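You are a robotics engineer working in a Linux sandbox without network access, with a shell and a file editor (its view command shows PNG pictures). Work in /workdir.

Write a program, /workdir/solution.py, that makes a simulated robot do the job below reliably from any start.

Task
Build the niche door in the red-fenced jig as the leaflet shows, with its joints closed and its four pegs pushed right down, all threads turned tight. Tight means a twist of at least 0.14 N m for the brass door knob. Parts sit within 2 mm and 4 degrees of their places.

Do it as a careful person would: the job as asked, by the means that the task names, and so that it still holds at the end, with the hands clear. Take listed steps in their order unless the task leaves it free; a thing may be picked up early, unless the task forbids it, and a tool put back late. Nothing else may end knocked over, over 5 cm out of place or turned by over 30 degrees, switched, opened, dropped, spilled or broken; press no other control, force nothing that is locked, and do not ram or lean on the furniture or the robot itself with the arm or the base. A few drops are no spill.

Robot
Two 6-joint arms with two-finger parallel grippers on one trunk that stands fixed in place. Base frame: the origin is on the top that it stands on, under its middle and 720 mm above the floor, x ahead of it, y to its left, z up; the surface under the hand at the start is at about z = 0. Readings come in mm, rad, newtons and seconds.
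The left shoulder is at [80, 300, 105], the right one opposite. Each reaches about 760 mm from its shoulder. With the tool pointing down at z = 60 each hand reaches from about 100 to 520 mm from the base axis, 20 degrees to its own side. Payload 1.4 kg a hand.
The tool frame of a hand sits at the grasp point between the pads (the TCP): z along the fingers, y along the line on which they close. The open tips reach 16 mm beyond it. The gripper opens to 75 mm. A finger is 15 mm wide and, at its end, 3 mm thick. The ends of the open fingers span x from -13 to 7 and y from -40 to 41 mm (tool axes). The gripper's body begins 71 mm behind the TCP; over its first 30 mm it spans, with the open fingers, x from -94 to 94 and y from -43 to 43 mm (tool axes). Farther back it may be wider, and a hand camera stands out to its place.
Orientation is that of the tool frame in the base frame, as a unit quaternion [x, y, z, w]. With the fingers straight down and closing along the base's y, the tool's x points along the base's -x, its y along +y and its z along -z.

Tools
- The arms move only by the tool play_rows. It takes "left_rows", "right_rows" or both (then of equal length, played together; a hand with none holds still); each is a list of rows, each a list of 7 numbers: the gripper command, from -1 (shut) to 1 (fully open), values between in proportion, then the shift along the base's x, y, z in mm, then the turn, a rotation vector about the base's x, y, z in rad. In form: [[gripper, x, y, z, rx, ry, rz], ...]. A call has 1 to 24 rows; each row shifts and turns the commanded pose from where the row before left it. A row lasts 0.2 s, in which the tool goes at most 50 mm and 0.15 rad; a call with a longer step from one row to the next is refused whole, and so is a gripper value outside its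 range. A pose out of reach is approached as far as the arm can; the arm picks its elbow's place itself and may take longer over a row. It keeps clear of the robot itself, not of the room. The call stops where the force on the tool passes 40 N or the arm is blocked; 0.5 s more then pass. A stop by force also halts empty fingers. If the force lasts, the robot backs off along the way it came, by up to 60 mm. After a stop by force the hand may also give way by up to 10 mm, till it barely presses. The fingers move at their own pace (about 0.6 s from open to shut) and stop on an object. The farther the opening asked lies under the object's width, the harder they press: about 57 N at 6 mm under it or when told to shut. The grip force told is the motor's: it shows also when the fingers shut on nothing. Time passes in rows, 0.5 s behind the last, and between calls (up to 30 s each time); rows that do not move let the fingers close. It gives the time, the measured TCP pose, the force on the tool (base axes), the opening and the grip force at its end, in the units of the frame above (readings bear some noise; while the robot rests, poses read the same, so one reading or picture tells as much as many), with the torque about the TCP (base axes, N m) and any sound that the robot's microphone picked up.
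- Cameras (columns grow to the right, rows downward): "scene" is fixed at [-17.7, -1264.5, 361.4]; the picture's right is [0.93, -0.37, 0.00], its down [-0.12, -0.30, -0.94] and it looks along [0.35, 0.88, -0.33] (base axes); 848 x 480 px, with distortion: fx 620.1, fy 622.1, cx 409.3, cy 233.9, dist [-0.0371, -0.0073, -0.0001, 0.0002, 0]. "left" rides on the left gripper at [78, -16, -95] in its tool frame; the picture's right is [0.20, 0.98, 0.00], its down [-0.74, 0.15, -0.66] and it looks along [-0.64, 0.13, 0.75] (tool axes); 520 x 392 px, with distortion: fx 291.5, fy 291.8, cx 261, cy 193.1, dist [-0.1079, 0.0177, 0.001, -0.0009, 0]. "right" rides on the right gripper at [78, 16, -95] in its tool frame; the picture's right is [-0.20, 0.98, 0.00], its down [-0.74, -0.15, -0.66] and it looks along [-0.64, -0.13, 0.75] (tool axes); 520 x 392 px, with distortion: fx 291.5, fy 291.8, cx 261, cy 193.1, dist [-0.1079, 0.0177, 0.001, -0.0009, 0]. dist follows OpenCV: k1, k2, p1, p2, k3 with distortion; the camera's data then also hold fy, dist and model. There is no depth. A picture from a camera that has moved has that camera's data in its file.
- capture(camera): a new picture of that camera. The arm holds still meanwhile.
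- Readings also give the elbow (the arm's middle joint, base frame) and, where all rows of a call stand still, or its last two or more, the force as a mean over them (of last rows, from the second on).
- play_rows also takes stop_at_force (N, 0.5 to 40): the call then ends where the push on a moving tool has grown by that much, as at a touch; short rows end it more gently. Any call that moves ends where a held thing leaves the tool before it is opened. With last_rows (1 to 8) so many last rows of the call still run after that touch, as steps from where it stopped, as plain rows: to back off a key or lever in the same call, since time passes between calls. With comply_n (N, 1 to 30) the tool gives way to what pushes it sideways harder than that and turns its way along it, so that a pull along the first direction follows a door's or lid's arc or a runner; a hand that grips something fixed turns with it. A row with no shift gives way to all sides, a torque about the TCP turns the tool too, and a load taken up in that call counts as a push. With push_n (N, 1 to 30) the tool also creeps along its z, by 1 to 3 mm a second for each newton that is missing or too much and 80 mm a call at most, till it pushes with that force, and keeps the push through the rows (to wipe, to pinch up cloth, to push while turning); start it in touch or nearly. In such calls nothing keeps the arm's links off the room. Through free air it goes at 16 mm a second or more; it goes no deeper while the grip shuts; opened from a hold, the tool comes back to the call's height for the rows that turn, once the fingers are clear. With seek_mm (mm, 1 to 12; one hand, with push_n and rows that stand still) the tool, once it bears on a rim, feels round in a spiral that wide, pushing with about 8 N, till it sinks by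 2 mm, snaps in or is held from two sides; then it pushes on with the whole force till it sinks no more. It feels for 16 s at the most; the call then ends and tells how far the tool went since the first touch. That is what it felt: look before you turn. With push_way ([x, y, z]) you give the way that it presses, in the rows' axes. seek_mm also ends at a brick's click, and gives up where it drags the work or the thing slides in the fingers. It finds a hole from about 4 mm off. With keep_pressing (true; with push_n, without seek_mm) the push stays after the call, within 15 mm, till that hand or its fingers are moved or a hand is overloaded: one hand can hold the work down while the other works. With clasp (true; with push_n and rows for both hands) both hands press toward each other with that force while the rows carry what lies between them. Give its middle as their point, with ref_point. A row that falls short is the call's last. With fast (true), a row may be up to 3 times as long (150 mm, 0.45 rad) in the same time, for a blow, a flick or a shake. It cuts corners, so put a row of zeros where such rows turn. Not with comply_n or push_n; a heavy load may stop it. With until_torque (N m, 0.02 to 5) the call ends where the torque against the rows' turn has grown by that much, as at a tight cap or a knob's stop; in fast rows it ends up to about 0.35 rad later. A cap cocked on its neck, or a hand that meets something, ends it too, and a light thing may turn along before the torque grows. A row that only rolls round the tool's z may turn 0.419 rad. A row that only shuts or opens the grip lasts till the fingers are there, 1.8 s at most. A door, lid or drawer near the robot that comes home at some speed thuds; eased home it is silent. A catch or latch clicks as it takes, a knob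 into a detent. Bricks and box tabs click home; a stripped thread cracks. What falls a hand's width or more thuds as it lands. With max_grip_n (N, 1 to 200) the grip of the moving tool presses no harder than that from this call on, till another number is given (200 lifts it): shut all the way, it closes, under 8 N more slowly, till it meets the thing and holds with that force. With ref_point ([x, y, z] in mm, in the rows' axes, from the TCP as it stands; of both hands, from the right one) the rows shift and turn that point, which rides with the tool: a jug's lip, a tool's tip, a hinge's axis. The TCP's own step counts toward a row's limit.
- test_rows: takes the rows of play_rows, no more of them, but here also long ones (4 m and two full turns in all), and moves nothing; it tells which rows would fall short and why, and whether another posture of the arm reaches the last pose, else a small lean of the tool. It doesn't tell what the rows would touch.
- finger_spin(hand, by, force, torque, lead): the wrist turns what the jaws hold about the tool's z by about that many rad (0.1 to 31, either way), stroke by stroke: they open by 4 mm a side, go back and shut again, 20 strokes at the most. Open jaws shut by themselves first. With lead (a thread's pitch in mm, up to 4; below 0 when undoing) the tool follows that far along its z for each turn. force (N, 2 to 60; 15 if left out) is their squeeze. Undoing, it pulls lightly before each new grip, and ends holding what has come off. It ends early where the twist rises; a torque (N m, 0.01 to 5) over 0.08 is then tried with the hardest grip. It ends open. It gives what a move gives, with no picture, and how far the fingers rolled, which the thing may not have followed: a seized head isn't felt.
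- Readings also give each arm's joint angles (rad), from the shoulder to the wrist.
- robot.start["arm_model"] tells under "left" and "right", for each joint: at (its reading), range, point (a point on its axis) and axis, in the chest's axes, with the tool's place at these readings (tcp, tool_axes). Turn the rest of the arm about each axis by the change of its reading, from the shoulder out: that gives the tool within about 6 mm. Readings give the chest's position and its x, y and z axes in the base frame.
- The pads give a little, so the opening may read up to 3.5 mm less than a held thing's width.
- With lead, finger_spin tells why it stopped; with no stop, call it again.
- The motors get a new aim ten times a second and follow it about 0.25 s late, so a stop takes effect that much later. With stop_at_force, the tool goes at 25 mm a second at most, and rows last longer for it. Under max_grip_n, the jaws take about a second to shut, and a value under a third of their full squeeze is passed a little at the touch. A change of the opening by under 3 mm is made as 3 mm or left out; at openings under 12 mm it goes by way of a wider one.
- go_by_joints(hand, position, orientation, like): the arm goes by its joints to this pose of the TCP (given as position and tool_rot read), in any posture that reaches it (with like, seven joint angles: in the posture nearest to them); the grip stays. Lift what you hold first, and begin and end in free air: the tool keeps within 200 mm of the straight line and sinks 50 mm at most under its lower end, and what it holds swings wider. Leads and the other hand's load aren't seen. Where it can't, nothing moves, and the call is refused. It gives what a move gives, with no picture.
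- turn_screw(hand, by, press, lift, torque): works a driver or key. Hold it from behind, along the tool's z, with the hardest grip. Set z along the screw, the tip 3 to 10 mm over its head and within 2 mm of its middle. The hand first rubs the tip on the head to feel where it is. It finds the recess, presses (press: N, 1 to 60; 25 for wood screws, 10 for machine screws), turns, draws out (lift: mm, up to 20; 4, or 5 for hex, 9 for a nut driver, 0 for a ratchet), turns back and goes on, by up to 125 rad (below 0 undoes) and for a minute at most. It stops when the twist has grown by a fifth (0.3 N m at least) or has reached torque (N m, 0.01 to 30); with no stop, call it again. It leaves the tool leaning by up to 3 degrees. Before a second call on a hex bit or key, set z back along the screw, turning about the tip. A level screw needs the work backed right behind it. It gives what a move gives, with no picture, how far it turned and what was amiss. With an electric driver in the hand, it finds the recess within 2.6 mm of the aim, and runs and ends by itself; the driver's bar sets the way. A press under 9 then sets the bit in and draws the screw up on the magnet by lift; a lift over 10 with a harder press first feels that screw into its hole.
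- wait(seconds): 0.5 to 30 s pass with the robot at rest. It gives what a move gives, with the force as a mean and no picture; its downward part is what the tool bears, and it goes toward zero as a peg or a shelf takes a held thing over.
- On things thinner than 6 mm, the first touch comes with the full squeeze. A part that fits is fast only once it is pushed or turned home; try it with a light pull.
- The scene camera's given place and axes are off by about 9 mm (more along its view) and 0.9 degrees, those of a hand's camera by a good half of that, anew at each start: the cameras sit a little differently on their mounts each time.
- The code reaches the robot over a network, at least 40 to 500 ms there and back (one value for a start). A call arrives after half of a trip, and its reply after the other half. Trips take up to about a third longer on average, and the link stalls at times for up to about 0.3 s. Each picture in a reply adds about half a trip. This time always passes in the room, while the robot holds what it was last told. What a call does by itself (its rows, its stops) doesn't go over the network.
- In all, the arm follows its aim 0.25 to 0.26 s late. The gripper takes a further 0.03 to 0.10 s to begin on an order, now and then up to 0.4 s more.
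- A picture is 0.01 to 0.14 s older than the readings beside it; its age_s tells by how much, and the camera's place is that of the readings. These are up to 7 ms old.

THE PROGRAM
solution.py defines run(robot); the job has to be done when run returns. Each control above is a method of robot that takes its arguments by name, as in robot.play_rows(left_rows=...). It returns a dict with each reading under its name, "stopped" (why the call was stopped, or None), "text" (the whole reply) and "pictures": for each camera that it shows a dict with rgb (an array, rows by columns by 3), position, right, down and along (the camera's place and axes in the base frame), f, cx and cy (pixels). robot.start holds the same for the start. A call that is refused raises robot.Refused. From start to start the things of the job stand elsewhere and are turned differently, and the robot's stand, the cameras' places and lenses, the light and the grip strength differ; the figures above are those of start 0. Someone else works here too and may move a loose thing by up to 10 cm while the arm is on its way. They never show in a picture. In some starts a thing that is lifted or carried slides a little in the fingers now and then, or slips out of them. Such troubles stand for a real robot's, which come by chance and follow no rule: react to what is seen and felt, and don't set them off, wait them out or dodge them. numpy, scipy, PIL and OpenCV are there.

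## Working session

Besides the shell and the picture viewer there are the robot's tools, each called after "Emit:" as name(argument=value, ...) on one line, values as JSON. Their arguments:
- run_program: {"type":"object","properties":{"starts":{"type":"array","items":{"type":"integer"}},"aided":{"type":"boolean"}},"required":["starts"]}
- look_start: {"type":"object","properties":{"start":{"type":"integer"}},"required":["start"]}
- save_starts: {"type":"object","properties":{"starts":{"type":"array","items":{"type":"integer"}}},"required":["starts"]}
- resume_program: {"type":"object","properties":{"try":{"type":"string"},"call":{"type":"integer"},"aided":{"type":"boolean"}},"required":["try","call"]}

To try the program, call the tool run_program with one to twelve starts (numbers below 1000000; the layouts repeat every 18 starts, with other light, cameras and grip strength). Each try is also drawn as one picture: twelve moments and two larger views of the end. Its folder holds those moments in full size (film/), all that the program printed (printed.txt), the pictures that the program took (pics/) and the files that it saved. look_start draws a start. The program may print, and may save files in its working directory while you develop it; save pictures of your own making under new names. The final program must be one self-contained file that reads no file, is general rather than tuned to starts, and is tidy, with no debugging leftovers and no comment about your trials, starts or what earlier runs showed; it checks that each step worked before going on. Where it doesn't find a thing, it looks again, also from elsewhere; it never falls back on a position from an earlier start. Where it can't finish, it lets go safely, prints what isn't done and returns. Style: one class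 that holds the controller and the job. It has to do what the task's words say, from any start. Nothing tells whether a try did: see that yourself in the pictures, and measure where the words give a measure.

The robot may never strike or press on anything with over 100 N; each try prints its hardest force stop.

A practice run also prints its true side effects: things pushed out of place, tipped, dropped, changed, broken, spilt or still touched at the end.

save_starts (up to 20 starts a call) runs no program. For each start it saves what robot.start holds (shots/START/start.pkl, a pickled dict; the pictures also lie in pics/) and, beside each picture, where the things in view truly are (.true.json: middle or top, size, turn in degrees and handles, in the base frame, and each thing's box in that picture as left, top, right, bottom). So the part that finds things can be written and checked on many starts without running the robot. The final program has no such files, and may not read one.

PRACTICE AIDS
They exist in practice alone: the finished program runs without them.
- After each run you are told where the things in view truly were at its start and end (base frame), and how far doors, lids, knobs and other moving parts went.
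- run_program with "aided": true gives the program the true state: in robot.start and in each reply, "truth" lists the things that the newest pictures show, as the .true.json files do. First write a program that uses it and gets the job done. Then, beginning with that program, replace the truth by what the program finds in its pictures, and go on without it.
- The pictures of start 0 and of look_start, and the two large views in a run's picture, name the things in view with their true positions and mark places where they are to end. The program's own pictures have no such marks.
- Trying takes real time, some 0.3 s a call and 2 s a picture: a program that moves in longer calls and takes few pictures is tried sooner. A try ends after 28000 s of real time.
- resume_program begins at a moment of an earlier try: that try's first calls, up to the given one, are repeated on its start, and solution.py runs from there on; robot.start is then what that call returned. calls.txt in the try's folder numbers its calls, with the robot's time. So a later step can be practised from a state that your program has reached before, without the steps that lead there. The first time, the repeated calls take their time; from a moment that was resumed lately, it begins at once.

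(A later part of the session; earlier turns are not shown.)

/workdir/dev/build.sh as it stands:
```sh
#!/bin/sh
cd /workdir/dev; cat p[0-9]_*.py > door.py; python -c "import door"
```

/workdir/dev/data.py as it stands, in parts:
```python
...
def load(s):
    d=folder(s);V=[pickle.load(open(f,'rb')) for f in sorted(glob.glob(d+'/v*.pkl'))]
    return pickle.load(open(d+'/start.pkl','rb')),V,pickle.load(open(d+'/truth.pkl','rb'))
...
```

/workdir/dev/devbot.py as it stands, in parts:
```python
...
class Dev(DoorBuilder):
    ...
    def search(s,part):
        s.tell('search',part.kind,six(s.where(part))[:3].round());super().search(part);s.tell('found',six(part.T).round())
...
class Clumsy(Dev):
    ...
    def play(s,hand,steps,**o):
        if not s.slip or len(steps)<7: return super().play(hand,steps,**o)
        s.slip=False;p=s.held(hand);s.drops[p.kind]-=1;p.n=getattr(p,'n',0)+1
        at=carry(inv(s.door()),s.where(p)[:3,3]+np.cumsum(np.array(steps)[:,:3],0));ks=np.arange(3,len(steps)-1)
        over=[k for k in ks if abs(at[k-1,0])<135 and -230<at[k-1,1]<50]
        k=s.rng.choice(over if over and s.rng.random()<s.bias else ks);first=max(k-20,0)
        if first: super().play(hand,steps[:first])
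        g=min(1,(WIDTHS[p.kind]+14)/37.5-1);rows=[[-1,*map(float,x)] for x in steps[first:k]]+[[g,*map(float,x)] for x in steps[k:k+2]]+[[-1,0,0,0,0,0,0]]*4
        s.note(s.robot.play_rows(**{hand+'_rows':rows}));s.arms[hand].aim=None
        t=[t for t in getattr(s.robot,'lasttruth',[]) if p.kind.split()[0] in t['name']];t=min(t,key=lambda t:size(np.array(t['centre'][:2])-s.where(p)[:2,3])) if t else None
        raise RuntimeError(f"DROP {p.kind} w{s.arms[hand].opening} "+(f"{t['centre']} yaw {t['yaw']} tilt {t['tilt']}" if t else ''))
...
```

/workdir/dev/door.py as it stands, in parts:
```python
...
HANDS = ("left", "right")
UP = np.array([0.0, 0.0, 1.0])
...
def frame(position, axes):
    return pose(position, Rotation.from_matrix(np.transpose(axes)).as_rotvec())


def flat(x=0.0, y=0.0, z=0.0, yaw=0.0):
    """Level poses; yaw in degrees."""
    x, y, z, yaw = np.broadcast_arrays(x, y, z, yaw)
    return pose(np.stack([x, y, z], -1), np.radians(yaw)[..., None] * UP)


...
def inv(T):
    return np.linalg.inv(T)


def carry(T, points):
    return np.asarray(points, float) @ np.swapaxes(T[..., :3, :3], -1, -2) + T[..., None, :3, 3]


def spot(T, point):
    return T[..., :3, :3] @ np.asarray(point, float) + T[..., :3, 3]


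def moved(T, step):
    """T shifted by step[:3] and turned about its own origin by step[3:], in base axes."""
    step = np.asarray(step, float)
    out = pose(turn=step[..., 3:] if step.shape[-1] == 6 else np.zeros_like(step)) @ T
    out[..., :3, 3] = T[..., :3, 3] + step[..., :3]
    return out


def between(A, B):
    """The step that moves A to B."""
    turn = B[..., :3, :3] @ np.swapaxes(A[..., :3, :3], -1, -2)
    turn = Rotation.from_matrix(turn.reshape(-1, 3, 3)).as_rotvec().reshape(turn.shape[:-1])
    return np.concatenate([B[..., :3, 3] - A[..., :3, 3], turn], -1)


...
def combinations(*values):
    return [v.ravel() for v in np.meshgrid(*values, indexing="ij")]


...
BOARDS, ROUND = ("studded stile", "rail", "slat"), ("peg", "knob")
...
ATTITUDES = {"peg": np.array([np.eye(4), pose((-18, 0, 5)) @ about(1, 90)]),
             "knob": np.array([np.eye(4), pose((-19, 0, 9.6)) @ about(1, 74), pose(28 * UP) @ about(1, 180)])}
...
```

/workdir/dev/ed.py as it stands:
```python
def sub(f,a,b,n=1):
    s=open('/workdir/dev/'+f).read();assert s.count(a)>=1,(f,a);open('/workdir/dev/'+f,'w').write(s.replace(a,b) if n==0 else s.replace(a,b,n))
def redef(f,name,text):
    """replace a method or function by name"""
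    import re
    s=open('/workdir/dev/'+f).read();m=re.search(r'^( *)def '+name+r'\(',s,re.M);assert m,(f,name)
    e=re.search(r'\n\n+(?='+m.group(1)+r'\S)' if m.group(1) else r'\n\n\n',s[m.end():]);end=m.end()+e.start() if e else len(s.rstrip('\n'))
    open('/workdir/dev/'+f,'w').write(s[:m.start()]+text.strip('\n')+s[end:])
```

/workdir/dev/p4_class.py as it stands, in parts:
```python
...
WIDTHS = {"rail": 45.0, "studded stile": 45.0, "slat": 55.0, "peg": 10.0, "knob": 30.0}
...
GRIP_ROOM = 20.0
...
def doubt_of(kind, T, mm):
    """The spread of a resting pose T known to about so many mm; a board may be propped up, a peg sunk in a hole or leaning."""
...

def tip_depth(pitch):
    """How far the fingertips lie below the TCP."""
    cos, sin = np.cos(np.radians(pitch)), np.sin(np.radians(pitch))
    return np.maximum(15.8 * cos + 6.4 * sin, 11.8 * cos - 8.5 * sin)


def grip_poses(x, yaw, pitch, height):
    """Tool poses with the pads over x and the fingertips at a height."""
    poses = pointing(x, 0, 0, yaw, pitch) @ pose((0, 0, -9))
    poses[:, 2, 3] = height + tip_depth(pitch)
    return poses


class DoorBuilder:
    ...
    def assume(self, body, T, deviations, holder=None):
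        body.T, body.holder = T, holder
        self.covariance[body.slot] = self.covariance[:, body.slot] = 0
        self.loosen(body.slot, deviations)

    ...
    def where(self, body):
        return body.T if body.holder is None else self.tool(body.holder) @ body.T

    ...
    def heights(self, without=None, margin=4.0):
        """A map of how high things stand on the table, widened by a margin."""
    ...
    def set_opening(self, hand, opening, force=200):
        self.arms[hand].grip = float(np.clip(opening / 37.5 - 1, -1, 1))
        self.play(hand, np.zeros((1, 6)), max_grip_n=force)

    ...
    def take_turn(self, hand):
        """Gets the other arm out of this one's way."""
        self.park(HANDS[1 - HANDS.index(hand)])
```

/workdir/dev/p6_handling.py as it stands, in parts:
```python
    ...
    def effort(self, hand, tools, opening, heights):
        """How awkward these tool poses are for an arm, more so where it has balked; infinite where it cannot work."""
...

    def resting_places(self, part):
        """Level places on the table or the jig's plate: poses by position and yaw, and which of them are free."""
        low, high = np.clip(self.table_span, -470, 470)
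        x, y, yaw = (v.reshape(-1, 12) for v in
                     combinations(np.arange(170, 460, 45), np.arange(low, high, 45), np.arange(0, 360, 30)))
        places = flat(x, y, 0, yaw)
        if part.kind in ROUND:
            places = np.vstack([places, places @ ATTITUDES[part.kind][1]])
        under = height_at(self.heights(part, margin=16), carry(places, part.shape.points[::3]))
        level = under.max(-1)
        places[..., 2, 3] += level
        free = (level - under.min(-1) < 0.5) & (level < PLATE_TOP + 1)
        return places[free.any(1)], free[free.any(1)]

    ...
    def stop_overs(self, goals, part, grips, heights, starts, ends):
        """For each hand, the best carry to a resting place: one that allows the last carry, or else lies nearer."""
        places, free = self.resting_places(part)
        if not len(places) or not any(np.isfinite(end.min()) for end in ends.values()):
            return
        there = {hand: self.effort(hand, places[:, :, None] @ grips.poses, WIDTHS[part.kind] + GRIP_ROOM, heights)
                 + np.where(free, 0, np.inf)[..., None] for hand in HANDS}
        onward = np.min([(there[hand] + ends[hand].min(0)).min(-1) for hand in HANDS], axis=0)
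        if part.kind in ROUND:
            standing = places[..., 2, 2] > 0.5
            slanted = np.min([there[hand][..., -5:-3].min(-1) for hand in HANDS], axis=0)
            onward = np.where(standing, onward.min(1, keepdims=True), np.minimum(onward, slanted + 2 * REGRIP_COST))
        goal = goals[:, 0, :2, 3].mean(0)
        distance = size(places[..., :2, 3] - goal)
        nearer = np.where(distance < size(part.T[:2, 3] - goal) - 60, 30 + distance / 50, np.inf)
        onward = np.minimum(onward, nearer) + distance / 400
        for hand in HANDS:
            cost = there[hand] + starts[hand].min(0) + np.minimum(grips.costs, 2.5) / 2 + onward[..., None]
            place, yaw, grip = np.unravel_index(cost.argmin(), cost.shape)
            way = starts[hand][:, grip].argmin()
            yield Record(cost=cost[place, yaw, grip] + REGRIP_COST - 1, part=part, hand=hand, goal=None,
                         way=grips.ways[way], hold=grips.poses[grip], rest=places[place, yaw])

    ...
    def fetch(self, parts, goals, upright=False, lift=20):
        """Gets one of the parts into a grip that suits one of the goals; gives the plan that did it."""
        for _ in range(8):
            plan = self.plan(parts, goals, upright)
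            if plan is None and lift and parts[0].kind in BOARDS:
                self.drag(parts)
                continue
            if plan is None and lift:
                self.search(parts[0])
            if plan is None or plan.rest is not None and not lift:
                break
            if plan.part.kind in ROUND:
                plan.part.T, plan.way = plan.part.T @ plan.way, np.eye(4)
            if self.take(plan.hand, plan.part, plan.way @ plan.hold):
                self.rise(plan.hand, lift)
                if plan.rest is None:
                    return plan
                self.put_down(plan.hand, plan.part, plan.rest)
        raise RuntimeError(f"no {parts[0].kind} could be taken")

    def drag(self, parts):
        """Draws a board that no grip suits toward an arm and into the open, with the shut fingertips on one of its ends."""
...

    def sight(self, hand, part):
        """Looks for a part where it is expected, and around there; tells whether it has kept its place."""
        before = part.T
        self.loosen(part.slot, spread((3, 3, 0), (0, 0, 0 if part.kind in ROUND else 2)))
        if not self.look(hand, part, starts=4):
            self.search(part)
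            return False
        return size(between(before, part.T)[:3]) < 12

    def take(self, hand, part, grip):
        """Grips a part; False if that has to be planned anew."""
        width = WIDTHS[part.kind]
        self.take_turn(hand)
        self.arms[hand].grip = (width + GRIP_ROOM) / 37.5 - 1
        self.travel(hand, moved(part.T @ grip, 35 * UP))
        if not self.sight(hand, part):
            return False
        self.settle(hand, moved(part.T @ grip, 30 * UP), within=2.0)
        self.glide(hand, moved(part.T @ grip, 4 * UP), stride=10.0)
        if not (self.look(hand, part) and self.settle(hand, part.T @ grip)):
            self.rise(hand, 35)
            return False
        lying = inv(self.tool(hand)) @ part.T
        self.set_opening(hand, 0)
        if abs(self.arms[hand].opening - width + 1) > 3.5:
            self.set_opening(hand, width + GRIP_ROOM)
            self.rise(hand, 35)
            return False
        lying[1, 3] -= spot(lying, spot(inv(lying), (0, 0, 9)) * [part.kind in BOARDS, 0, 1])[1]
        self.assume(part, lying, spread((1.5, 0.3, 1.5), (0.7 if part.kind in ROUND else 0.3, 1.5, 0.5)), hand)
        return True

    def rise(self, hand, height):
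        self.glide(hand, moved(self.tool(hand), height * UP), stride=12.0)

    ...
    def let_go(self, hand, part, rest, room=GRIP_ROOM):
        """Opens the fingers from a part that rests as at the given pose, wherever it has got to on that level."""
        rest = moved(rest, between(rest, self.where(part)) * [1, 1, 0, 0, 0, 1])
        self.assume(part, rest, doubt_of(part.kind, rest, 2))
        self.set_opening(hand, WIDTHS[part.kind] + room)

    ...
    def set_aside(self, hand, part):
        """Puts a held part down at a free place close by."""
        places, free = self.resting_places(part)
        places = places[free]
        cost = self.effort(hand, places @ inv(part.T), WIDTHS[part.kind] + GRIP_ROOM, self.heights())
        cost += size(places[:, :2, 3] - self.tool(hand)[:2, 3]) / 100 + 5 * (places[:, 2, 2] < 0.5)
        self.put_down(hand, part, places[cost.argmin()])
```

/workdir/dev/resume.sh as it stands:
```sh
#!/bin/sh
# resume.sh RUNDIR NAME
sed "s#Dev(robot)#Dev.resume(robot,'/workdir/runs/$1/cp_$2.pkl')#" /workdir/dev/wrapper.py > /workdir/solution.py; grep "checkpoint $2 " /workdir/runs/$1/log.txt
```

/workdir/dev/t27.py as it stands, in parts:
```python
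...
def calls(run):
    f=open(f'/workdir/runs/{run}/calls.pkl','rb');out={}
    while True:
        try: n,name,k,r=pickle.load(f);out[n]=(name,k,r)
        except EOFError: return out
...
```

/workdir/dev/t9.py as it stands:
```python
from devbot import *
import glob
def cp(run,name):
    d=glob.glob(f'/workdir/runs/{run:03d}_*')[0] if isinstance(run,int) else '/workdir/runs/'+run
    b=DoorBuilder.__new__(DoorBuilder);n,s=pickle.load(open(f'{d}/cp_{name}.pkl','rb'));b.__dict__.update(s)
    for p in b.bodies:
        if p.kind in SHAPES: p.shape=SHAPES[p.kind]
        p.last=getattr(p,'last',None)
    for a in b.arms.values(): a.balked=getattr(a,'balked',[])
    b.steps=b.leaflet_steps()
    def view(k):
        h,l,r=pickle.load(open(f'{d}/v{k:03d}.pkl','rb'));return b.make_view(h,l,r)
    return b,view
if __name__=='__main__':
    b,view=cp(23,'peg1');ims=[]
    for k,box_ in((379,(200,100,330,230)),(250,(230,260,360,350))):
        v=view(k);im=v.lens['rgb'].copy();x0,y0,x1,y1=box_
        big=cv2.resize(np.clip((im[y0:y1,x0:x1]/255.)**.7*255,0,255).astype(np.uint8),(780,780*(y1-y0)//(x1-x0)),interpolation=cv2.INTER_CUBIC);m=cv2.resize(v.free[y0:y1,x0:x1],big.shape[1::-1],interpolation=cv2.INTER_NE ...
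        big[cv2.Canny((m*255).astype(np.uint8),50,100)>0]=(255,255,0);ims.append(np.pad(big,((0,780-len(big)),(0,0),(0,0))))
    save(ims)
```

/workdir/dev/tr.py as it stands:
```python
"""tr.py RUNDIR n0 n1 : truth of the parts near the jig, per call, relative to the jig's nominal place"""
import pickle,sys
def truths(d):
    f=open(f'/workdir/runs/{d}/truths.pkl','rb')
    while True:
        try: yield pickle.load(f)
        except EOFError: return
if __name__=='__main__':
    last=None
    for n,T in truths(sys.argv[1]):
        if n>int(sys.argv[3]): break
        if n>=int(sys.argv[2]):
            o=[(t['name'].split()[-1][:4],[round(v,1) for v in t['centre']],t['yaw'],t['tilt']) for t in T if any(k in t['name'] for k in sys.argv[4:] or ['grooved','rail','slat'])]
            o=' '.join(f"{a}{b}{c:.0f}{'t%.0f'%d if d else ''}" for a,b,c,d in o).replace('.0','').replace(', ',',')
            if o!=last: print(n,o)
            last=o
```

View /workdir/out/a.png

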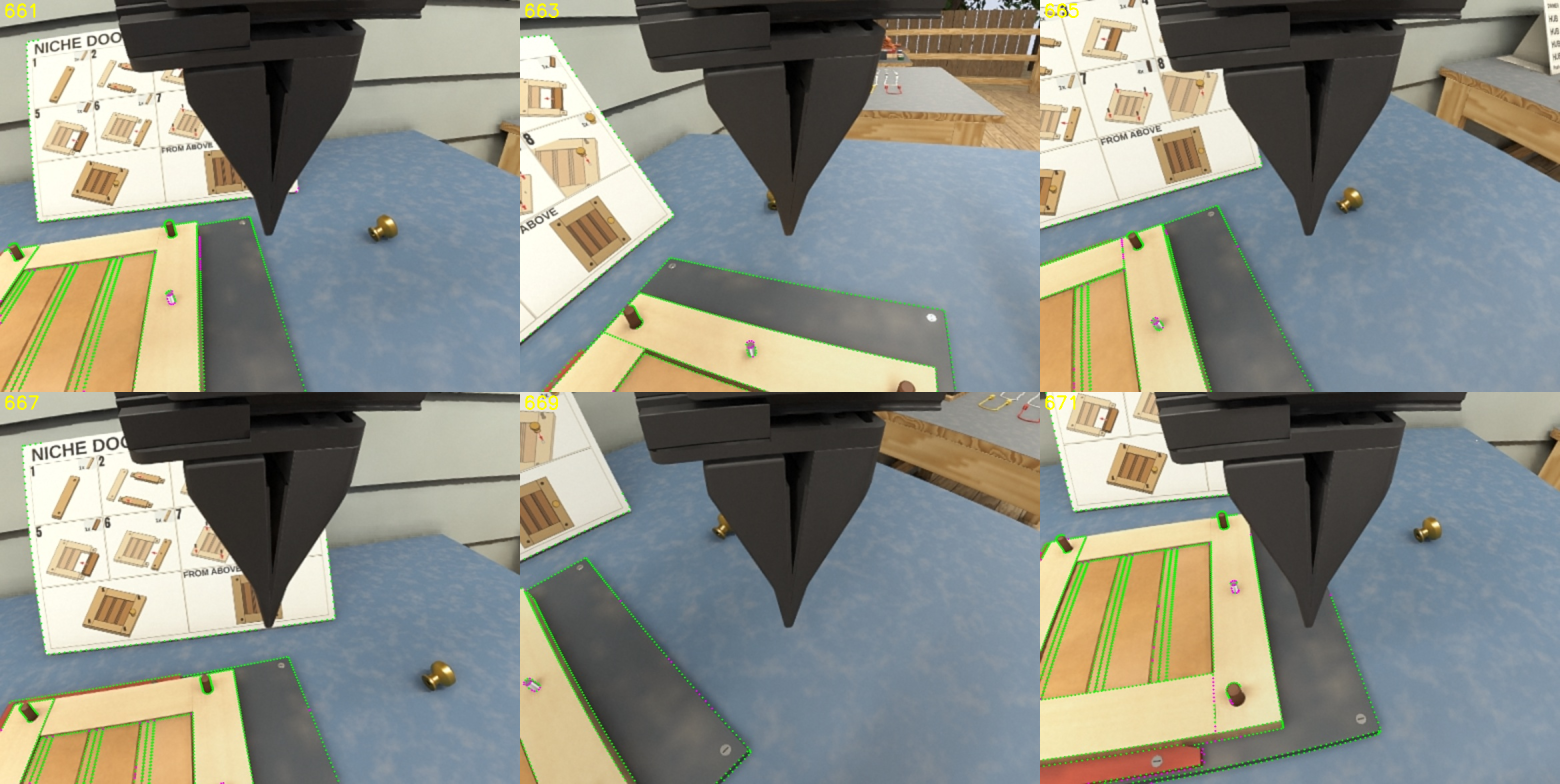

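```bash
cd /workdir/dev; cat > /tmp/e.py <<'EOF'
from ed import *
sub('p4_class.py','''def tip_depth(pitch):''','''def width_in(grip, kind):
    """How wide a part is between the fingers, at a tool pose in its frame."""
    return 36.0 if kind == "peg" and abs(grip[2, 1]) > 0.7 else WIDTHS[kind]


def tip_depth(pitch):''')
sub('p6_handling.py','''            if plan is None and lift and parts[0].kind in BOARDS:
                self.drag(parts)
                continue
            if plan is None and lift:
                self.search(parts[0])
''','''            if plan is None and lift:
                (self.drag if parts[0].kind in BOARDS else self.free_round)(parts)
                continue
''')
sub('p6_handling.py','''    def sight(self, hand, part):''','''    def free_round(self, parts):
        """Looks again at a round part that no grip suits; a peg that lies along an edge is moved off it by its ends."""
        part = parts[0]
        self.search(part)
        middle, axis = spot(part.T, 18 * UP), part.T[:3, 2]
        level = flat(*middle[:2], middle[2] - 5, np.degrees(np.arctan2(axis[1], axis[0])))
        yaw, shift, pitch = combinations([90, -90], [0, 4, -2], [0, 15, 30, 42])
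        tools = level @ flat(yaw=yaw) @ grip_poses(shift, 0, pitch, 0.8)
        costs = np.array([np.min([self.effort(hand, tools, 36 + GRIP_ROOM, self.heights(part, margin)) - margin
                                  for margin in (0, 2, 4)], axis=0) + pitch / 30 for hand in HANDS])
        if part.kind != "peg" or abs(axis[2]) > 0.3 or not np.isfinite(costs.min()):
            raise RuntimeError(f"no grip suits the {part.kind}")
        hand, choice = np.unravel_index(costs.argmin(), costs.shape)
        part.T = level @ ATTITUDES["peg"][1]
        if self.take(HANDS[hand], part, inv(part.T) @ tools[choice]):
            self.rise(HANDS[hand], 20)
            self.set_aside(HANDS[hand], part)

    def sight(self, hand, part):''')
sub('p6_handling.py','''        width = WIDTHS[part.kind]
        self.take_turn(hand)''','''        width = width_in(grip, part.kind)
        self.take_turn(hand)''')
sub('p6_handling.py','''        rest = moved(rest, between(rest, self.where(part)) * [1, 1, 0, 0, 0, 1])
        self.assume(part, rest, doubt_of(part.kind, rest, 2))
        self.set_opening(hand, WIDTHS[part.kind] + room)''','''        width = width_in(inv(part.T), part.kind)
        rest = moved(rest, between(rest, self.where(part)) * [1, 1, 0, 0, 0, 1])
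        self.assume(part, rest, doubt_of(part.kind, rest, 2))
        self.set_opening(hand, width + room)''')
sub('p6_handling.py','''        places, free = self.resting_places(part)
        places = places[free]
        cost = self.effort(hand, places @ inv(part.T), WIDTHS[part.kind] + GRIP_ROOM, self.heights())''','''        places, free = self.resting_places(part, 26 if part.kind == "peg" else 16)
        places = places[free]
        cost = self.effort(hand, places @ inv(part.T), width_in(inv(part.T), part.kind) + GRIP_ROOM, self.heights())''')
sub('p6_handling.py','def resting_places(self, part):','def resting_places(self, part, margin=16):')
sub('p6_handling.py','self.heights(part, margin=16), carry(places','self.heights(part, margin), carry(places')
sub('devbot.py','first=max(k-20,0)','first=max(k-18,0)')
EOF
PYTHONPATH=. python /tmp/e.py && ./build.sh; cd ..; dev/resume.sh 034_start53 peg4
```

```text
checkpoint peg4 call 695
```

Emit:
resume_program(try="034_start53", call=695, aided=true)

```text
start 53: the program ran to its end; ended at 2363 s after 641 calls; force stops 0; side effects: none; picture: runs/035_start53/film.png
truly, at the start (base frame, mm): studded door stile middle [337.0, -498.0, 15.0], turned -96.0 degrees; door rail middle [267.0, -588.0, 10.0], turned -3.0 degrees; door rail middle [375.0, -773.0, 10.0], turned -80.0 degrees; beadboard slat middle [199.0, -74.0, 8.0], turned -76.0 degrees; beadboard slat middle [261.0, 37.0, 8.0], turned 90.0 degrees; beadboard slat middle [273.0, 160.0, 8.0], turned 122.0 degrees; walnut peg middle [484.0, 88.0, 5.0], turned -87.0 degrees; walnut peg middle [378.0, -5.0, 18.0], turned 108.0 degrees; walnut peg middle [358.0, -56.0, 18.0], turned 17.0 degrees; walnut peg middle [313.0, -68.0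, 18.0], turned 69.0 degrees; brass door knob middle [507.0, -429.0, 14.0], turned 47.0 degrees; grooved door stile middle [340.0, -167.0, 22.0], turned -90.0 degrees; leaflet middle [650.0, -234.0, 133.0], turned -90.0 degrees
truly, at the end (base frame, mm): studded door stile middle [340.0, -362.0, 27.0], turned -90.0 degrees; door rail middle [442.0, -264.0, 22.0], turned 90.0 degrees; door rail middle [237.0, -264.0, 22.0], turned -90.0 degrees; beadboard slat middle [340.0, -212.0, 20.0], turned -90.0 degrees; beadboard slat middle [340.0, -262.0, 20.0], turned -90.0 degrees; beadboard slat middle [340.0, -312.0, 20.0], turned -90.0 degrees; walnut peg middle [443.0, -355.0, 32.0], turned 16.0 degrees; walnut peg middle [443.0, -174.0, 32.0], turned -135.0 degrees; walnut peg middle [236.0, -174.0, 32.0], turned 74.0 degrees; walnut peg middle [236.0, -355.0, 32.0], turned 134.0 degrees; brass door knob middle [340.0, -362.0, 45.0], turned -103.0 degrees; grooved door stile middle [339.0, -167.0, 22.0], turned -90.0 degrees
search peg [ 351. -108.    5.]
found [ 351. -109.    5.  180.   90. -178.]
/workdir/dev/door.py:1310: UserWarning: Gimbal lock detected. Setting third angle to zero since it is not possible to uniquely determine all angles.
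  plan = self.plan(parts, goals, upright)
Trying again: the peg does not find its seat.
Trying again: the right arm was stopped: out of reach.
search peg [ 210. -469.   12.]
found [ 215. -469.   -0.   -0.   -0.   10.]
Trying again: the peg does not find its seat.
Trying again: the peg does not find its seat.
Trying again: the peg does not find its seat.
tight [0.25 0.29 0.43 0.37 0.47 0.5 ] idle 0.04 strokes 9
The door is built.
```

```bash
cd /workdir; grep -n "checkpoint\|Trying\|^hold\|^search\|^found\|^plan \|^hover" runs/035_start53/log.txt | cut -c1-200
```

```text
1:checkpoint peg4 call 695
2:search peg [ 351. -108.    5.]
25:found [ 351. -109.    5.  180.   90. -178.]
41:hold peg True [-1.4 -0.   2.1 -0.2 -0.   0.1]
50:plan peg [ 332.73  -72.65    5.   -139.44] right cost 9.3 goal None rest [ 269.   -409.41   17.      0.  ] take [-11.6   0.   18.    0.  -90.    0. ] 0.1 s
64:hold peg True [-0.5 -0.1  0.4 -0.   1.1  0. ]
70:plan peg [ 267.42 -409.75   17.     59.65] right cost 3.7 goal 2 rest None take [-10.33   0.    34.54   0.   -52.     0.  ] 0.0 s
88:hold peg True [-0.8  0.1  1.  -0.   0.1 -0. ]
103:hover [ 0.5 -0.9 25.4 -0.1 -0.2 -0.4]
145:Trying again: the peg does not find its seat.
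146:checkpoint peg4_1 call 792
149:Trying again: the right arm was stopped: out of reach.
150:checkpoint peg4_2 call 794
157:hold peg True [-1.   0.   0.6 -0.   0.  -0. ]
167:plan peg [ 213.71 -468.79   12.      0.2 ] right cost 0.7 goal 20 rest None take [-0.   0.  37.8  0.  -0.   0. ] 0.0 s
178:plan peg [ 209.99 -469.22   12.      0.32] right cost 0.7 goal 20 rest None take [-0.   0.  37.8  0.  -0.   0. ] 0.0 s
183:search peg [ 210. -469.   12.]
209:found [ 215. -469.   -0.   -0.   -0.   10.]
210:plan peg [ 215.27 -468.59   -0.01    9.63] right cost 0.7 goal 20 rest None take [-0.   0.  37.8  0.  -0.   0. ] 0.0 s
226:hold peg True [-0.8 -0.   0.4  0.  -0.5  0. ]
232:hover [ 0.2 -0.2 23.6 -0.   0.  -0.1]
326:Trying again: the peg does not find its seat.
327:checkpoint peg4_3 call 879
333:hold peg True [ 0.1 -0.   0.  -0.   0.1 -0. ]
344:plan peg [ 215.63 -425.22   12.     -0.37] right cost 0.7 goal 20 rest None take [-0.   0.  37.8  0.  -0.   0. ] 0.0 s
358:hold peg True [-1.9 -0.1 -0.4 -0.  -0.8 -0. ]
365:hover [ 0.1  0.2 23.9 -0.1 -0.2  0.1]
484:Trying again: the peg does not find its seat.
485:checkpoint peg4_4 call 966
491:hold peg True [-0.1 -0.   0.  -0.  -0.1 -0. ]
499:plan peg [ 213.96 -425.06   12.     -0.  ] right cost 0.7 goal 20 rest None take [-0.   0.  37.8  0.  -0.   0. ] 0.0 s
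513:hold peg True [-1.2 -0.1 -0.  -0.  -0.8 -0. ]
522:hover [ 0.4  0.5 23.8  0.2  0.1  0.1]
637:Trying again: the peg does not find its seat.
638:checkpoint peg4_5 call 1049
643:hold peg True [-0.2  0.   0.1  0.  -0.1 -0. ]
651:plan peg [ 258.5  -424.82   12.      0.19] right cost 0.7 goal 20 rest None take [-0.   0.  37.8  0.  -0.   0. ] 0.0 s
668:hold peg True [-1.  -0.   0.   0.  -0.7 -0. ]
680:hover [ 0.1 -0.2 24.   0.2 -0.  -0.1]
788:checkpoint knob call 1134
789:plan knob [ 501.84 -433.95    0.15   -1.49] right cost 1.0 goal 6 rest None take [   0.     0.    24.8    0.    -0.  -125. ] 0.0 s
805:hold knob True [ 0.7  0.2 -0.2 -0.1 -0.2 -0. ]
815:hover [-0.6  0.2 17.8  0.2  0.2 -0.1]
992:checkpoint end call 1319
```

```bash
cd /workdir; python dev/lt.py 035_start53 826 858 studded peg rail | cut -c1-200 | grep -v "^weak" | head -70
```

```text
#826 r n1 {max_grip_n: 200} F[0.5 0.1 0.7] w7.9  T: stil[339,-367,27]-89 rail[441,-266,22]90 rail[237,-265,22]-90 peg[442,-358,32]16 peg[443,-174,32]-135 peg[236,-174,32]62 peg[220,-468,18]-161t180
#827 r n2 F[0. -0.2 -1.4] w7.9  T: peg[219,-466,34]-161t179
#828 r n18 F[1. -0.1 0.4] w7.9  T: peg[236,-357,71]130t179
#829 look r dtool [0.19 -0.69 -0.14 0.02 -0.03 -0.29] [(jig,102,0.93),(knob,44,0.82),(slat,210,1.0),(peg,17,0.94)]
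hold peg True [-0.8 -0. 0.4 0. -0.5 0.]
#830 r n2 F[0.3 -0.8 0.3] w7.9  T: peg[235,-355,57]130t179
#831 look r dtool [-0.09 -0.51 -0.08 0.03 0.03 -0.02] [(jig,97,0.92),(knob,31,0.9),(slat,190,1.0),(peg,12,0.67)]
#832 look r dtool [0.01 -0.08 0.01 0.02 0. 0.] [(jig,97,0.93),(knob,30,0.97),(slat,190,1.0)]
hover [0.2 -0.2 23.6 -0. 0. -0.1]
#833 r n1 F[0.6 0.1 -0.2] w7.9  T: peg[235,-355,53]130t180
#834 r n2 F[0.1 -0.4 1.7] w7.9  T: peg[234,-355,49]130t180
lean [0. 0. 14.5] [0 0 0] 0.0 [-0.3 -0. 15.6 -0.1 -0.2 -0.1]
#835 r n1 F[-0.5 0.1 2.1] w7.9
lean [-0.3 -0. 15.6] [0. 0. -2.5] 0.0 [-0.4 -0.5 15.6 -0.1 -0.2 0.2]
#836 r n4 F[-0.5 -0.6 3.4] w7.9  T: peg[235,-355,49]130t179
lean [1. 0. 15.6] [1.4 0. -2.5] 0.0 [1.5 0.1 15.5 0.1 -0.1 -0.]
#837 r n7 F[0.4 -0.1 2.8] w7.9
lean [-1. 0. 15.6] [-1.4 -0. -2.5] 0.0 [-1.3 -0.5 15.6 0.1 0.3 0.1]
#838 r n5 F[-0.7 0.1 2.5] w7.9
lean [0. 0. 15.6] [0.8 0. -2.5] 0.0 [0.7 0.1 15.6 0.3 -0. 0.1]
#839 r n2 F[-0.4 -0.2 4.] w7.9
lean [0.7 0.1 15.6] [0. 0. -2.5] 0.0 [0.5 0.2 15.6 0.2 0. -0.]
#840 r n2 F[-0.5 -0.7 1.8] w7.9  T: peg[236,-351,49]130t179
lean [0.5 1.1 15.6] [0.6 1.4 -2.5] 0.0 [1.9 3.9 15.5 0.9 -0.1 0.]
#841 r n5 F[0.1 1. 2.5] w7.9  T: peg[235,-355,49]130t179
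lean [-0.5 -1.1 15.6] [-0.6 -1.4 -2.5] 0.0 [-0.2 -1.4 15.3 0. -0. 0.]
#842 r n3 F[-0.6 -0.2 2.7] w7.9
lean [0. 0. 15.6] [0.3 0.7 -2.5] 0.0 [0.6 0.8 15.6 0.3 0.1 0.2]
#843 r n1 F[0.2 -0.2 3.9] w7.9
lean [0.6 0.8 15.6] [0. 0. -2.5] 0.0 [0.5 0.7 15.7 -0. 0.1 0.3]
#844 r n4 F[0.8 -1.3 3.3] w7.9  T: peg[234,-354,49]131t179
lean [-1. 1. 15.7] [-1.1 1.1 -2.5] 0.0 [-1.7 1.2 15.8 0.3 0.3 0.2]
#845 r n8 F[-1.5 0.6 1.7] w7.9  T: peg[236,-355,49]130t179
lean [1. -1. 15.7] [1.1 -1.1 -2.5] 0.0 [1.2 -1.8 15.5 0.2 0.3 -0.1]
#846 r n6 F[0.4 -0.9 2.] w7.9  T: peg[235,-355,49]130t179
lean [0. 0. 15.7] [-0.6 0.6 -2.5] 0.0 [-0.4 0.6 15.7 0.3 0.3 0.]
#847 r n2 F[1.1 -0.8 1.7] w7.9
lean [-0.4 0.6 15.7] [0. 0. -2.5] 0.0 [0.2 0.2 15.5 0.3 0. 0.2]
#848 r n4 F[1.3 0.2 2.2] w7.9  T: peg[233,-355,49]131t180
lean [-1.5 -0.6 15.5] [-1.5 -0.6 -2.5] 0.0 [-3. -0.8 15.7 0. 0.2 0.5]
#849 r n7 F[-2.4 0.1 1.9] w7.9  T: peg[236,-354,49]131t179
lean [1.5 0.6 15.5] [1.5 0.6 -2.5] 0.0 [2.1 1.6 15.6 0.2 -0.1 0.3]
#850 r n5 F[0.4 -0.1 2.9] w7.9
lean [0. 0. 15.5] [-0.7 -0.3 -2.5] 0.0 [0.2 0.1 15.6 0.1 0.1 0.2]
#851 r n2 F[0.5 0. 2.2] w7.9  T: peg[442,-358,32]15
lean [0.2 0.1 15.6] [0. 0. -2.5] 0.0 [0.9 0.1 15.6 0.2 -0.1 0.2]
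#852 r n3 F[-0.8 0.4 1.9] w7.9  T: peg[235,-355,49]131t179
lean [-0. -1.8 15.6] [-0. -1.7 -2.5] 0.0 [0.3 -1.9 15.5 0.1 -0.1 0.2]
#853 r n6 F[0.6 -1.1 3.2] w7.9  T: peg[235,-353,49]131t179
lean [0. 1.8 15.6] [0. 1.7 -2.5] 0.0 [0.4 2.5 15.8 0.5 -0.2 0.2]
#854 r n4 F[-0.4 0.6 2.] w7.9  T: peg[443,-174,32]-134
lean [0. 0. 15.6] [-0. -0.8 -2.5] 0.0 [0.4 0.2 15.5 0.3 -0. 0.1]
#855 r n2 F[0.4 -0.2 2.6] w7.9
lean [0.4 0.2 15.5] [0. 0. -2.5] 0.0 [0.7 1.1 15.5 0.4 -0.1 0.3]
#856 r n5 F[-0.9 1. 2.8] w7.9  T: peg[236,-354,49]131t179
lean [1.8 -0.8 15.5] [1.6 -0.7 -2.5] 0.0 [1.8 0.2 15.5 0.6 0. 0.2]
#857 r n10 F[0.4 -0.5 1.6] w7.9  T: peg[230,-351,49]131t178
lean [-1.8 0.8 15.5] [-1.6 0.7 -2.5] 0.0 [-5.7 3.3 16. 0.9 0.8 0.3]
#858 r n7 F[-1. 0.7 1.6] w7.9  T: peg[231,-352,49]131t178
lean [0. 0. 15.5] [0.7 -0.3 -2.5] 0.0 [-3.3 2.5 15.7 0.9 0.8 0.2]
```

```bash
cd /workdir; python dev/lt.py 035_start53 752 796 studded peg rail | cut -c1-170 | grep -v "^weak" | head -80
```

```text
#752 r n1 F[0.5 -1.8 2.1] w30.2  T: stil[338,-363,27]-90 rail[441,-266,22]90 rail[237,-265,22]-90 peg[442,-357,32]10 peg[443,-174,32]-133 peg[235,-174,32]62 peg[264,-422,
#753 r n1 F[-0.4 -1.5 2.8] w30.2
#754 r n1 F[-1.1 -1.8 3.4] w30.2
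#755 r n1 {max_grip_n: 200} F[-0.8 -0.9 2.7] w8.1  T: peg[264,-422,17]149t90
#756 r n2 F[-0.6 0.2 -0.6] w8.1  T: peg[263,-421,30]149t90
#757 r n24 F[-0.6 0. -0.2] w8.1  T: peg[223,-361,186]-163t152
#758 r n11 F[0.3 0.2 0.4] w8.1  T: peg[235,-356,71]-133t179
#759 look r dtool [0.11 0.47 0.32 0.13 0.06 0.14] [(jig,263,0.95),(groo,175,0.93),(stud,272,0.88),(knob,19,0.79),(leaf,73,0.99),(rail,110,0.99),(slat,207,0.73),(slat,184,
hold peg True [-0.8 0.1 1. -0. 0.1 -0.]
#760 r n2 F[-0.4 -1.3 1.4] w8.1  T: peg[234,-357,55]-133t179
#761 r n1 F[-0.7 0.4 -0.6] w8.1  T: peg[234,-357,56]-134t179
#762 r n1 F[0.6 -0.1 0.2] w8.1
#763 r n1 F[-0.1 0. -0.9] w8.1  T: peg[234,-356,56]-134t179
#764 look r dtool [-0.13 0.44 0.01 -0.01 0.05 -0.1] [(jig,285,0.86),(groo,156,0.9),(stud,280,0.95),(knob,17,0.82),(leaf,68,1.0),(rail,125,0.7),(rail,74,0.86),(slat,153,0.
#765 r n1 F[0.2 0. 0.4] w8.1
#766 r n1 F[0.2 1.2 -2.2] w8.1  T: peg[234,-356,55]-133t179
#767 r n1 F[0.1 1.2 -1.6] w8.1  T: peg[233,-356,56]-133t179
#768 r n1 F[-0.3 -0.4 0.2] w8.1  T: peg[234,-358,58]-134t179
#769 r n1 F[-0.2 -0.3 -0.4] w8.1  T: peg[234,-357,58]-134t179
#770 look r dtool [-0.41 -0.6 0.2 0.01 -0.01 -0.05] [(jig,276,0.86),(groo,151,0.93),(stud,280,0.95),(knob,18,0.83),(leaf,69,1.0),(rail,118,0.65),(slat,208,0.5),(slat,157,
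hover [0.5 -0.9 25.4 -0.1 -0.2 -0.4]
#771 r n1 F[0. -0.8 0.5] w8.1  T: peg[233,-356,51]-134t179
#772 r n1 F[-0.2 -0.3 -0.1] w8.1  T: peg[233,-356,50]-134t179
#773 r n1 F[-1.2 -1.7 0.7] w8.1  T: peg[234,-357,51]-134t179
#774 r n2 F[0.8 -0.8 -0.2] w8.1  T: peg[234,-357,49]-133t179
lean [0. 0. 14.5] [0 0 0] 0.0 [-0. -0.3 16.4 -0.4 -0.2 0.2]
#775 r n2 F[0.7 1.2 1.5] w8.1  T: peg[443,-174,32]-134 peg[234,-356,48]-134t179
lean [-0. -0.3 16.4] [0. 0. -2.5] 0.0 [-0.4 0.2 15.1 -0.1 0.3 0.1]
#776 r n2 F[-0.5 -0.2 0.5] w8.1  T: peg[235,-356,47]-134t179
lean [1. 0. 15.1] [1.4 0. -2.5] 0.0 [1. 0.2 14.4 -0. 0. 0.2]
#777 r n4 F[2.2 0.6 0.9] w8.1  T: peg[442,-357,32]11 peg[236,-174,32]62 peg[234,-356,46]-133t179
lean [-1. 0. 15.1] [-1.4 -0. -2.5] 0.0 [-0.6 -0.2 13.6 -0.4 0.1 0.4]
#778 r n3 F[-0.5 -0.6 0.3] w8.1  T: peg[234,-356,47]-134t179
lean [0. 0. 15.1] [0.8 0. -2.5] 0.0 [0.2 -0.3 14.4 -0.6 -0.1 0.1]
#779 r n2 F[0.3 -0.7 0.4] w8.1  T: peg[234,-356,46]-134t179
lean [0.2 -0.3 14.4] [0. 0. -2.5] 0.0 [0.2 0.4 13.8 -0.4 0.2 0.1]
#780 r n3 F[0.8 -0.7 0.7] w8.1
lean [0.5 1.1 13.8] [0.6 1.4 -2.5] 0.0 [-0. 0.3 13.3 -0.4 0.2 0.2]
#781 r n5 F[2.5 1.7 0.] w8.1  T: stil[339,-366,27]-89 peg[442,-358,32]13 peg[234,-361,45]-134t178
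lean [-0.5 -1.1 13.8] [-0.6 -1.4 -2.5] 0.0 [-0.5 -5.5 12.2 -1.3 0.2 0.]
#782 r n4 F[1.3 0.6 0.] w8.1  T: peg[442,-357,32]14 peg[234,-361,45]-134t177
lean [0. 0. 13.8] [0.3 0.7 -2.5] 0.0 [-1. -4.5 12.4 -1.5 0.2 0.1]
#783 r n4 F[-0.3 1.1 6.5] w8.1  T: peg[234,-361,43]-134t177
lean [-1. -4.5 9.4] [0. 0. -2.5] 0.0 [-0.7 -6. 10.6 -0.4 0.2 0.]
#784 r n1 F[0.3 0.8 3.9] w8.1  T: peg[234,-361,43]-134t176
lean [-0.7 -6. 7.6] [0. 0. -2.5] 0.0 [-0.7 -6. 10.5 -0. 0. 0.1]
#785 r n2 F[3.2 0.1 0.2] w8.1  T: peg[442,-358,32]14
lean [-1.6 -6.4 10.5] [-1.5 -0.6 -2.5] 0.0 [-1.5 -6.7 10.1 -0.2 0.1 0.1]
#786 r n4 F[0.5 0.2 0.4] w8.1  T: peg[442,-358,32]15 peg[443,-174,32]-135 peg[234,-362,43]-134t176
lean [0.3 -5.6 10.5] [1.5 0.6 -2.5] 0.0 [-0.1 -5.9 10.7 -0. -0. 0.1]
#787 r n3 F[1.2 1.3 0.9] w8.1
lean [-0.7 -6. 10.5] [-0.7 -0.3 -2.5] 0.0 [-1. -6.8 10.6 -0.4 0. 0.1]
#788 r n1 F[-0.8 1.3 3.5] w8.1  T: peg[234,-362,43]-134t175
lean [-1. -6.8 7.6] [0. 0. -2.5] 0.0 [-0.8 -6.7 10.5 -0.1 -0.2 0.1]
#789 r n4 F[1.4 2.8 2.3] w8.1  T: stil[339,-367,27]-89 peg[443,-174,32]-134 peg[234,-363,43]-134t175
lean [-0.8 -7.7 10.5] [-0. -1.7 -2.5] 0.0 [-0.6 -8.4 10.6 -0.3 -0.2 0.]
#790 r n7 F[0.1 -0.7 2.5] w8.1  T: peg[234,-363,43]-134t176
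lean [-0.8 -5.7 10.5] [0. 1.7 -2.5] 0.0 [-1. -6. 10.7 -0.4 0.1 0.1]
#791 r n5 F[0.6 1.6 -0.1] w8.1  T: peg[442,-358,32]16 peg[443,-174,32]-135
lean [-0.8 -6.7 10.5] [-0. -0.8 -2.5] 0.0 [-0.9 -8. 10.8 -0.6 0.1 0.1]
#792 r n2 F[-0.1 1.4 4.] w8.1  T: peg[234,-363,43]-134t175
lean [-0.9 -8. 7.8] [0. 0. -2.5] 0.0 [-1. -8. 10.6 -0.3 -0.1 -0.1]
Trying again: the peg does not find its seat.
checkpoint peg4_1 call 792
#793 r n3 F[-0.2 0. -1.1] w8.1  T: peg[231,-366,61]-134t176
#794 r n16 F[0.1 -1.3 0.4] w8.1  T: peg[218,-425,50]-164t175
Trying again: the right arm was stopped: out of reach.
checkpoint peg4_2 call 794
#795 r n3 F[1. 0.6 -0.3] w8.1  T: peg[219,-424,73]-164t175
#796 r n14 F[0.4 -0.2 1.1] w8.1  T: peg[220,-468,48]-163t174
```

```bash
cd /workdir/dev; cat t27.py | head -12; python - <<'EOF'
import pickle,numpy as np
np.set_printoptions(precision=2,suppress=True,linewidth=160)
f=open('/workdir/runs/035_start53/calls.pkl','rb')
while True:
    try: n,name,k,r=pickle.load(f)
    except EOFError: break
    if n in(793,794): print(n,r['text'][:420]);print(r['right_joint angles'],r['right_position'])
st=pickle.load(open('/workdir/runs/034_start53/start.pkl','rb'));print(np.array(st['arm_model']['right']['range']))
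EOF
grep -c "out of reach" ../runs/03*/log.txt | grep -v ":0"
```

```text
from t9 import *
def calls(run):
    f=open(f'/workdir/runs/{run}/calls.pkl','rb');out={}
    while True:
        try: n,name,k,r=pickle.load(f);out[n]=(name,k,r)
        except EOFError: return out
if __name__=='__main__':
    c=calls('031_start44')
    for n in (159,175,179): print(c[n][2]['text'][:420].replace('\n',' | '),c[n][2]['right_joint angles'])
    for run in ('031_start43','031_start46'):
        b,view=cp(run,'knob');print(run,six(b.knob.T),'leaflet',None if b.leaflet.T is None else six(b.leaflet.T),b.table_span)
        g=b.grips(b.knob);H=b.heights(b.knob);takes=b.knob.T@g.ways[:,None]@g.poses
793 clock: 1446.8
left_position: [88.5, 519.2, 134.7]
left_tool_rot: [-0.639, 0.766, 0.05, 0.045]
left_ft_force: [-0.6, 0.6, -0.7]
left_torque: [0.03, -0.02, -0.01]
left_grip_width: 0.0
left_grip_force: 39.4
left_joint angles: [-1.424, -0.152, 0.0, 1.913, 1.246, 1.585, -0.035]
left_elbow: [57.0, 280.0, 366.1]
right_position: [215.1, -377.0, 77.3]
right_tool_rot: [-0.237, 0.877, 0.095, 0.407]
right_ft_force: [-0.2, 0.0, -
[-1.058, -0.518, 0.0, 2.494, 1.143, 0.71, -1.576] [215.1, -377.0, 77.3]
794 clock: 1450.9
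left_position: [88.5, 519.2, 134.7]
left_tool_rot: [-0.639, 0.766, 0.05, 0.045]
left_ft_force: [-0.5, -0.4, 0.0]
left_torque: [-0.02, -0.01, 0.01]
left_grip_width: 0.0
left_grip_force: 40.1
left_joint angles: [-1.424, -0.152, 0.0, 1.913, 1.246, 1.585, -0.035]
left_elbow: [57.0, 280.0, 366.1]
right_position: [199.9, -430.6, 68.1]
right_tool_rot: [-0.006, 0.902, -0.012, 0.431]
right_ft_force: [0.1, -1.3, 
[-1.278, -0.668, 0.0, 2.623, 0.82, 0.738, -1.129] [199.9, -430.6, 68.1]
[[-2.58  3.02]
 [-1.54  2.06]
 [ 0.    0.  ]
 [ 0.03  3.05]
 [-1.54  1.54]
 [ 0.03  3.11]
 [-2.06  2.06]]
../runs/031_start44/log.txt:6
../runs/032_start44/log.txt:1
../runs/035_start53/log.txt:1
```

```bash
cd /workdir/dev; python - <<'EOF'
from t27 import *
for run,ns in (('035_start53',[794]),('032_start44',None)):
    c=calls(run)
    for n,(name,k,r) in c.items():
        if 'out of reach' in r['text']:
            t=r['text'];i=t.find('out of reach');print(run,n,r['stopped'],'|',t[max(0,i-200):i+300].replace('\n',' / '));print(r['right_joint angles'],r['left_joint angles'])
EOF
grep -n "out of reach" ../runs/032_start44/log.txt | cut -c1-250
```

```text
035_start53 794 None | 0.4] / right_torque: [0.04, -0.01, 0.01] / right_grip_width: 8.1 / right_grip_force: 51.4 / right_joint angles: [-1.278, -0.668, 0.0, 2.623, 0.82, 0.738, -1.129] / right_elbow: [19.0, -163.0, 312.0] / right hand out of reach, approached as far as the arm can: row 16 (row 16: the arm would meet the robot's body; short by 5.0 mm and 0.0 rad) / right joints allow a turn about the tool's z of: [0.349, -0.873] / chest position: [0.1, -0.0, 105.0] / chest axes: [[1.0, 0.0, 0.0], [0.0, 1.0, 0.0], [0.0, 0.0, 1.0]]
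[-1.278, -0.668, 0.0, 2.623, 0.82, 0.738, -1.129] [-1.424, -0.152, 0.0, 1.913, 1.246, 1.585, -0.035]
032_start44 90 None | ] / right_torque: [-0.02, 0.03, -0.02] / right_grip_width: 64.6 / right_grip_force: 0.1 / right_joint angles: [-0.063, -0.382, 0.0, 2.433, 0.792, 1.557, -0.099] / right_elbow: [-18.2, -294.9, 349.9] / right hand out of reach, approached as far as the arm can: row 2 (row 2: the arm would meet the robot's body; short by 8.0 mm and 0.0 rad) / right joints allow a turn about the tool's z of: [2.443, -2.094] / chest position: [0.1, -0.0, 105.1] / chest axes: [[1.0, 0.0, 0.0], [0.0, 1.0, 0.0], [0.0, 0.0, 1.0]]
[-0.063, -0.382, 0.0, 2.433, 0.792, 1.557, -0.099] [-1.396, -0.147, 0.0, 1.916, 1.279, 1.571, 0.005]
216:Trying again: the right arm was stopped: out of reach.
```

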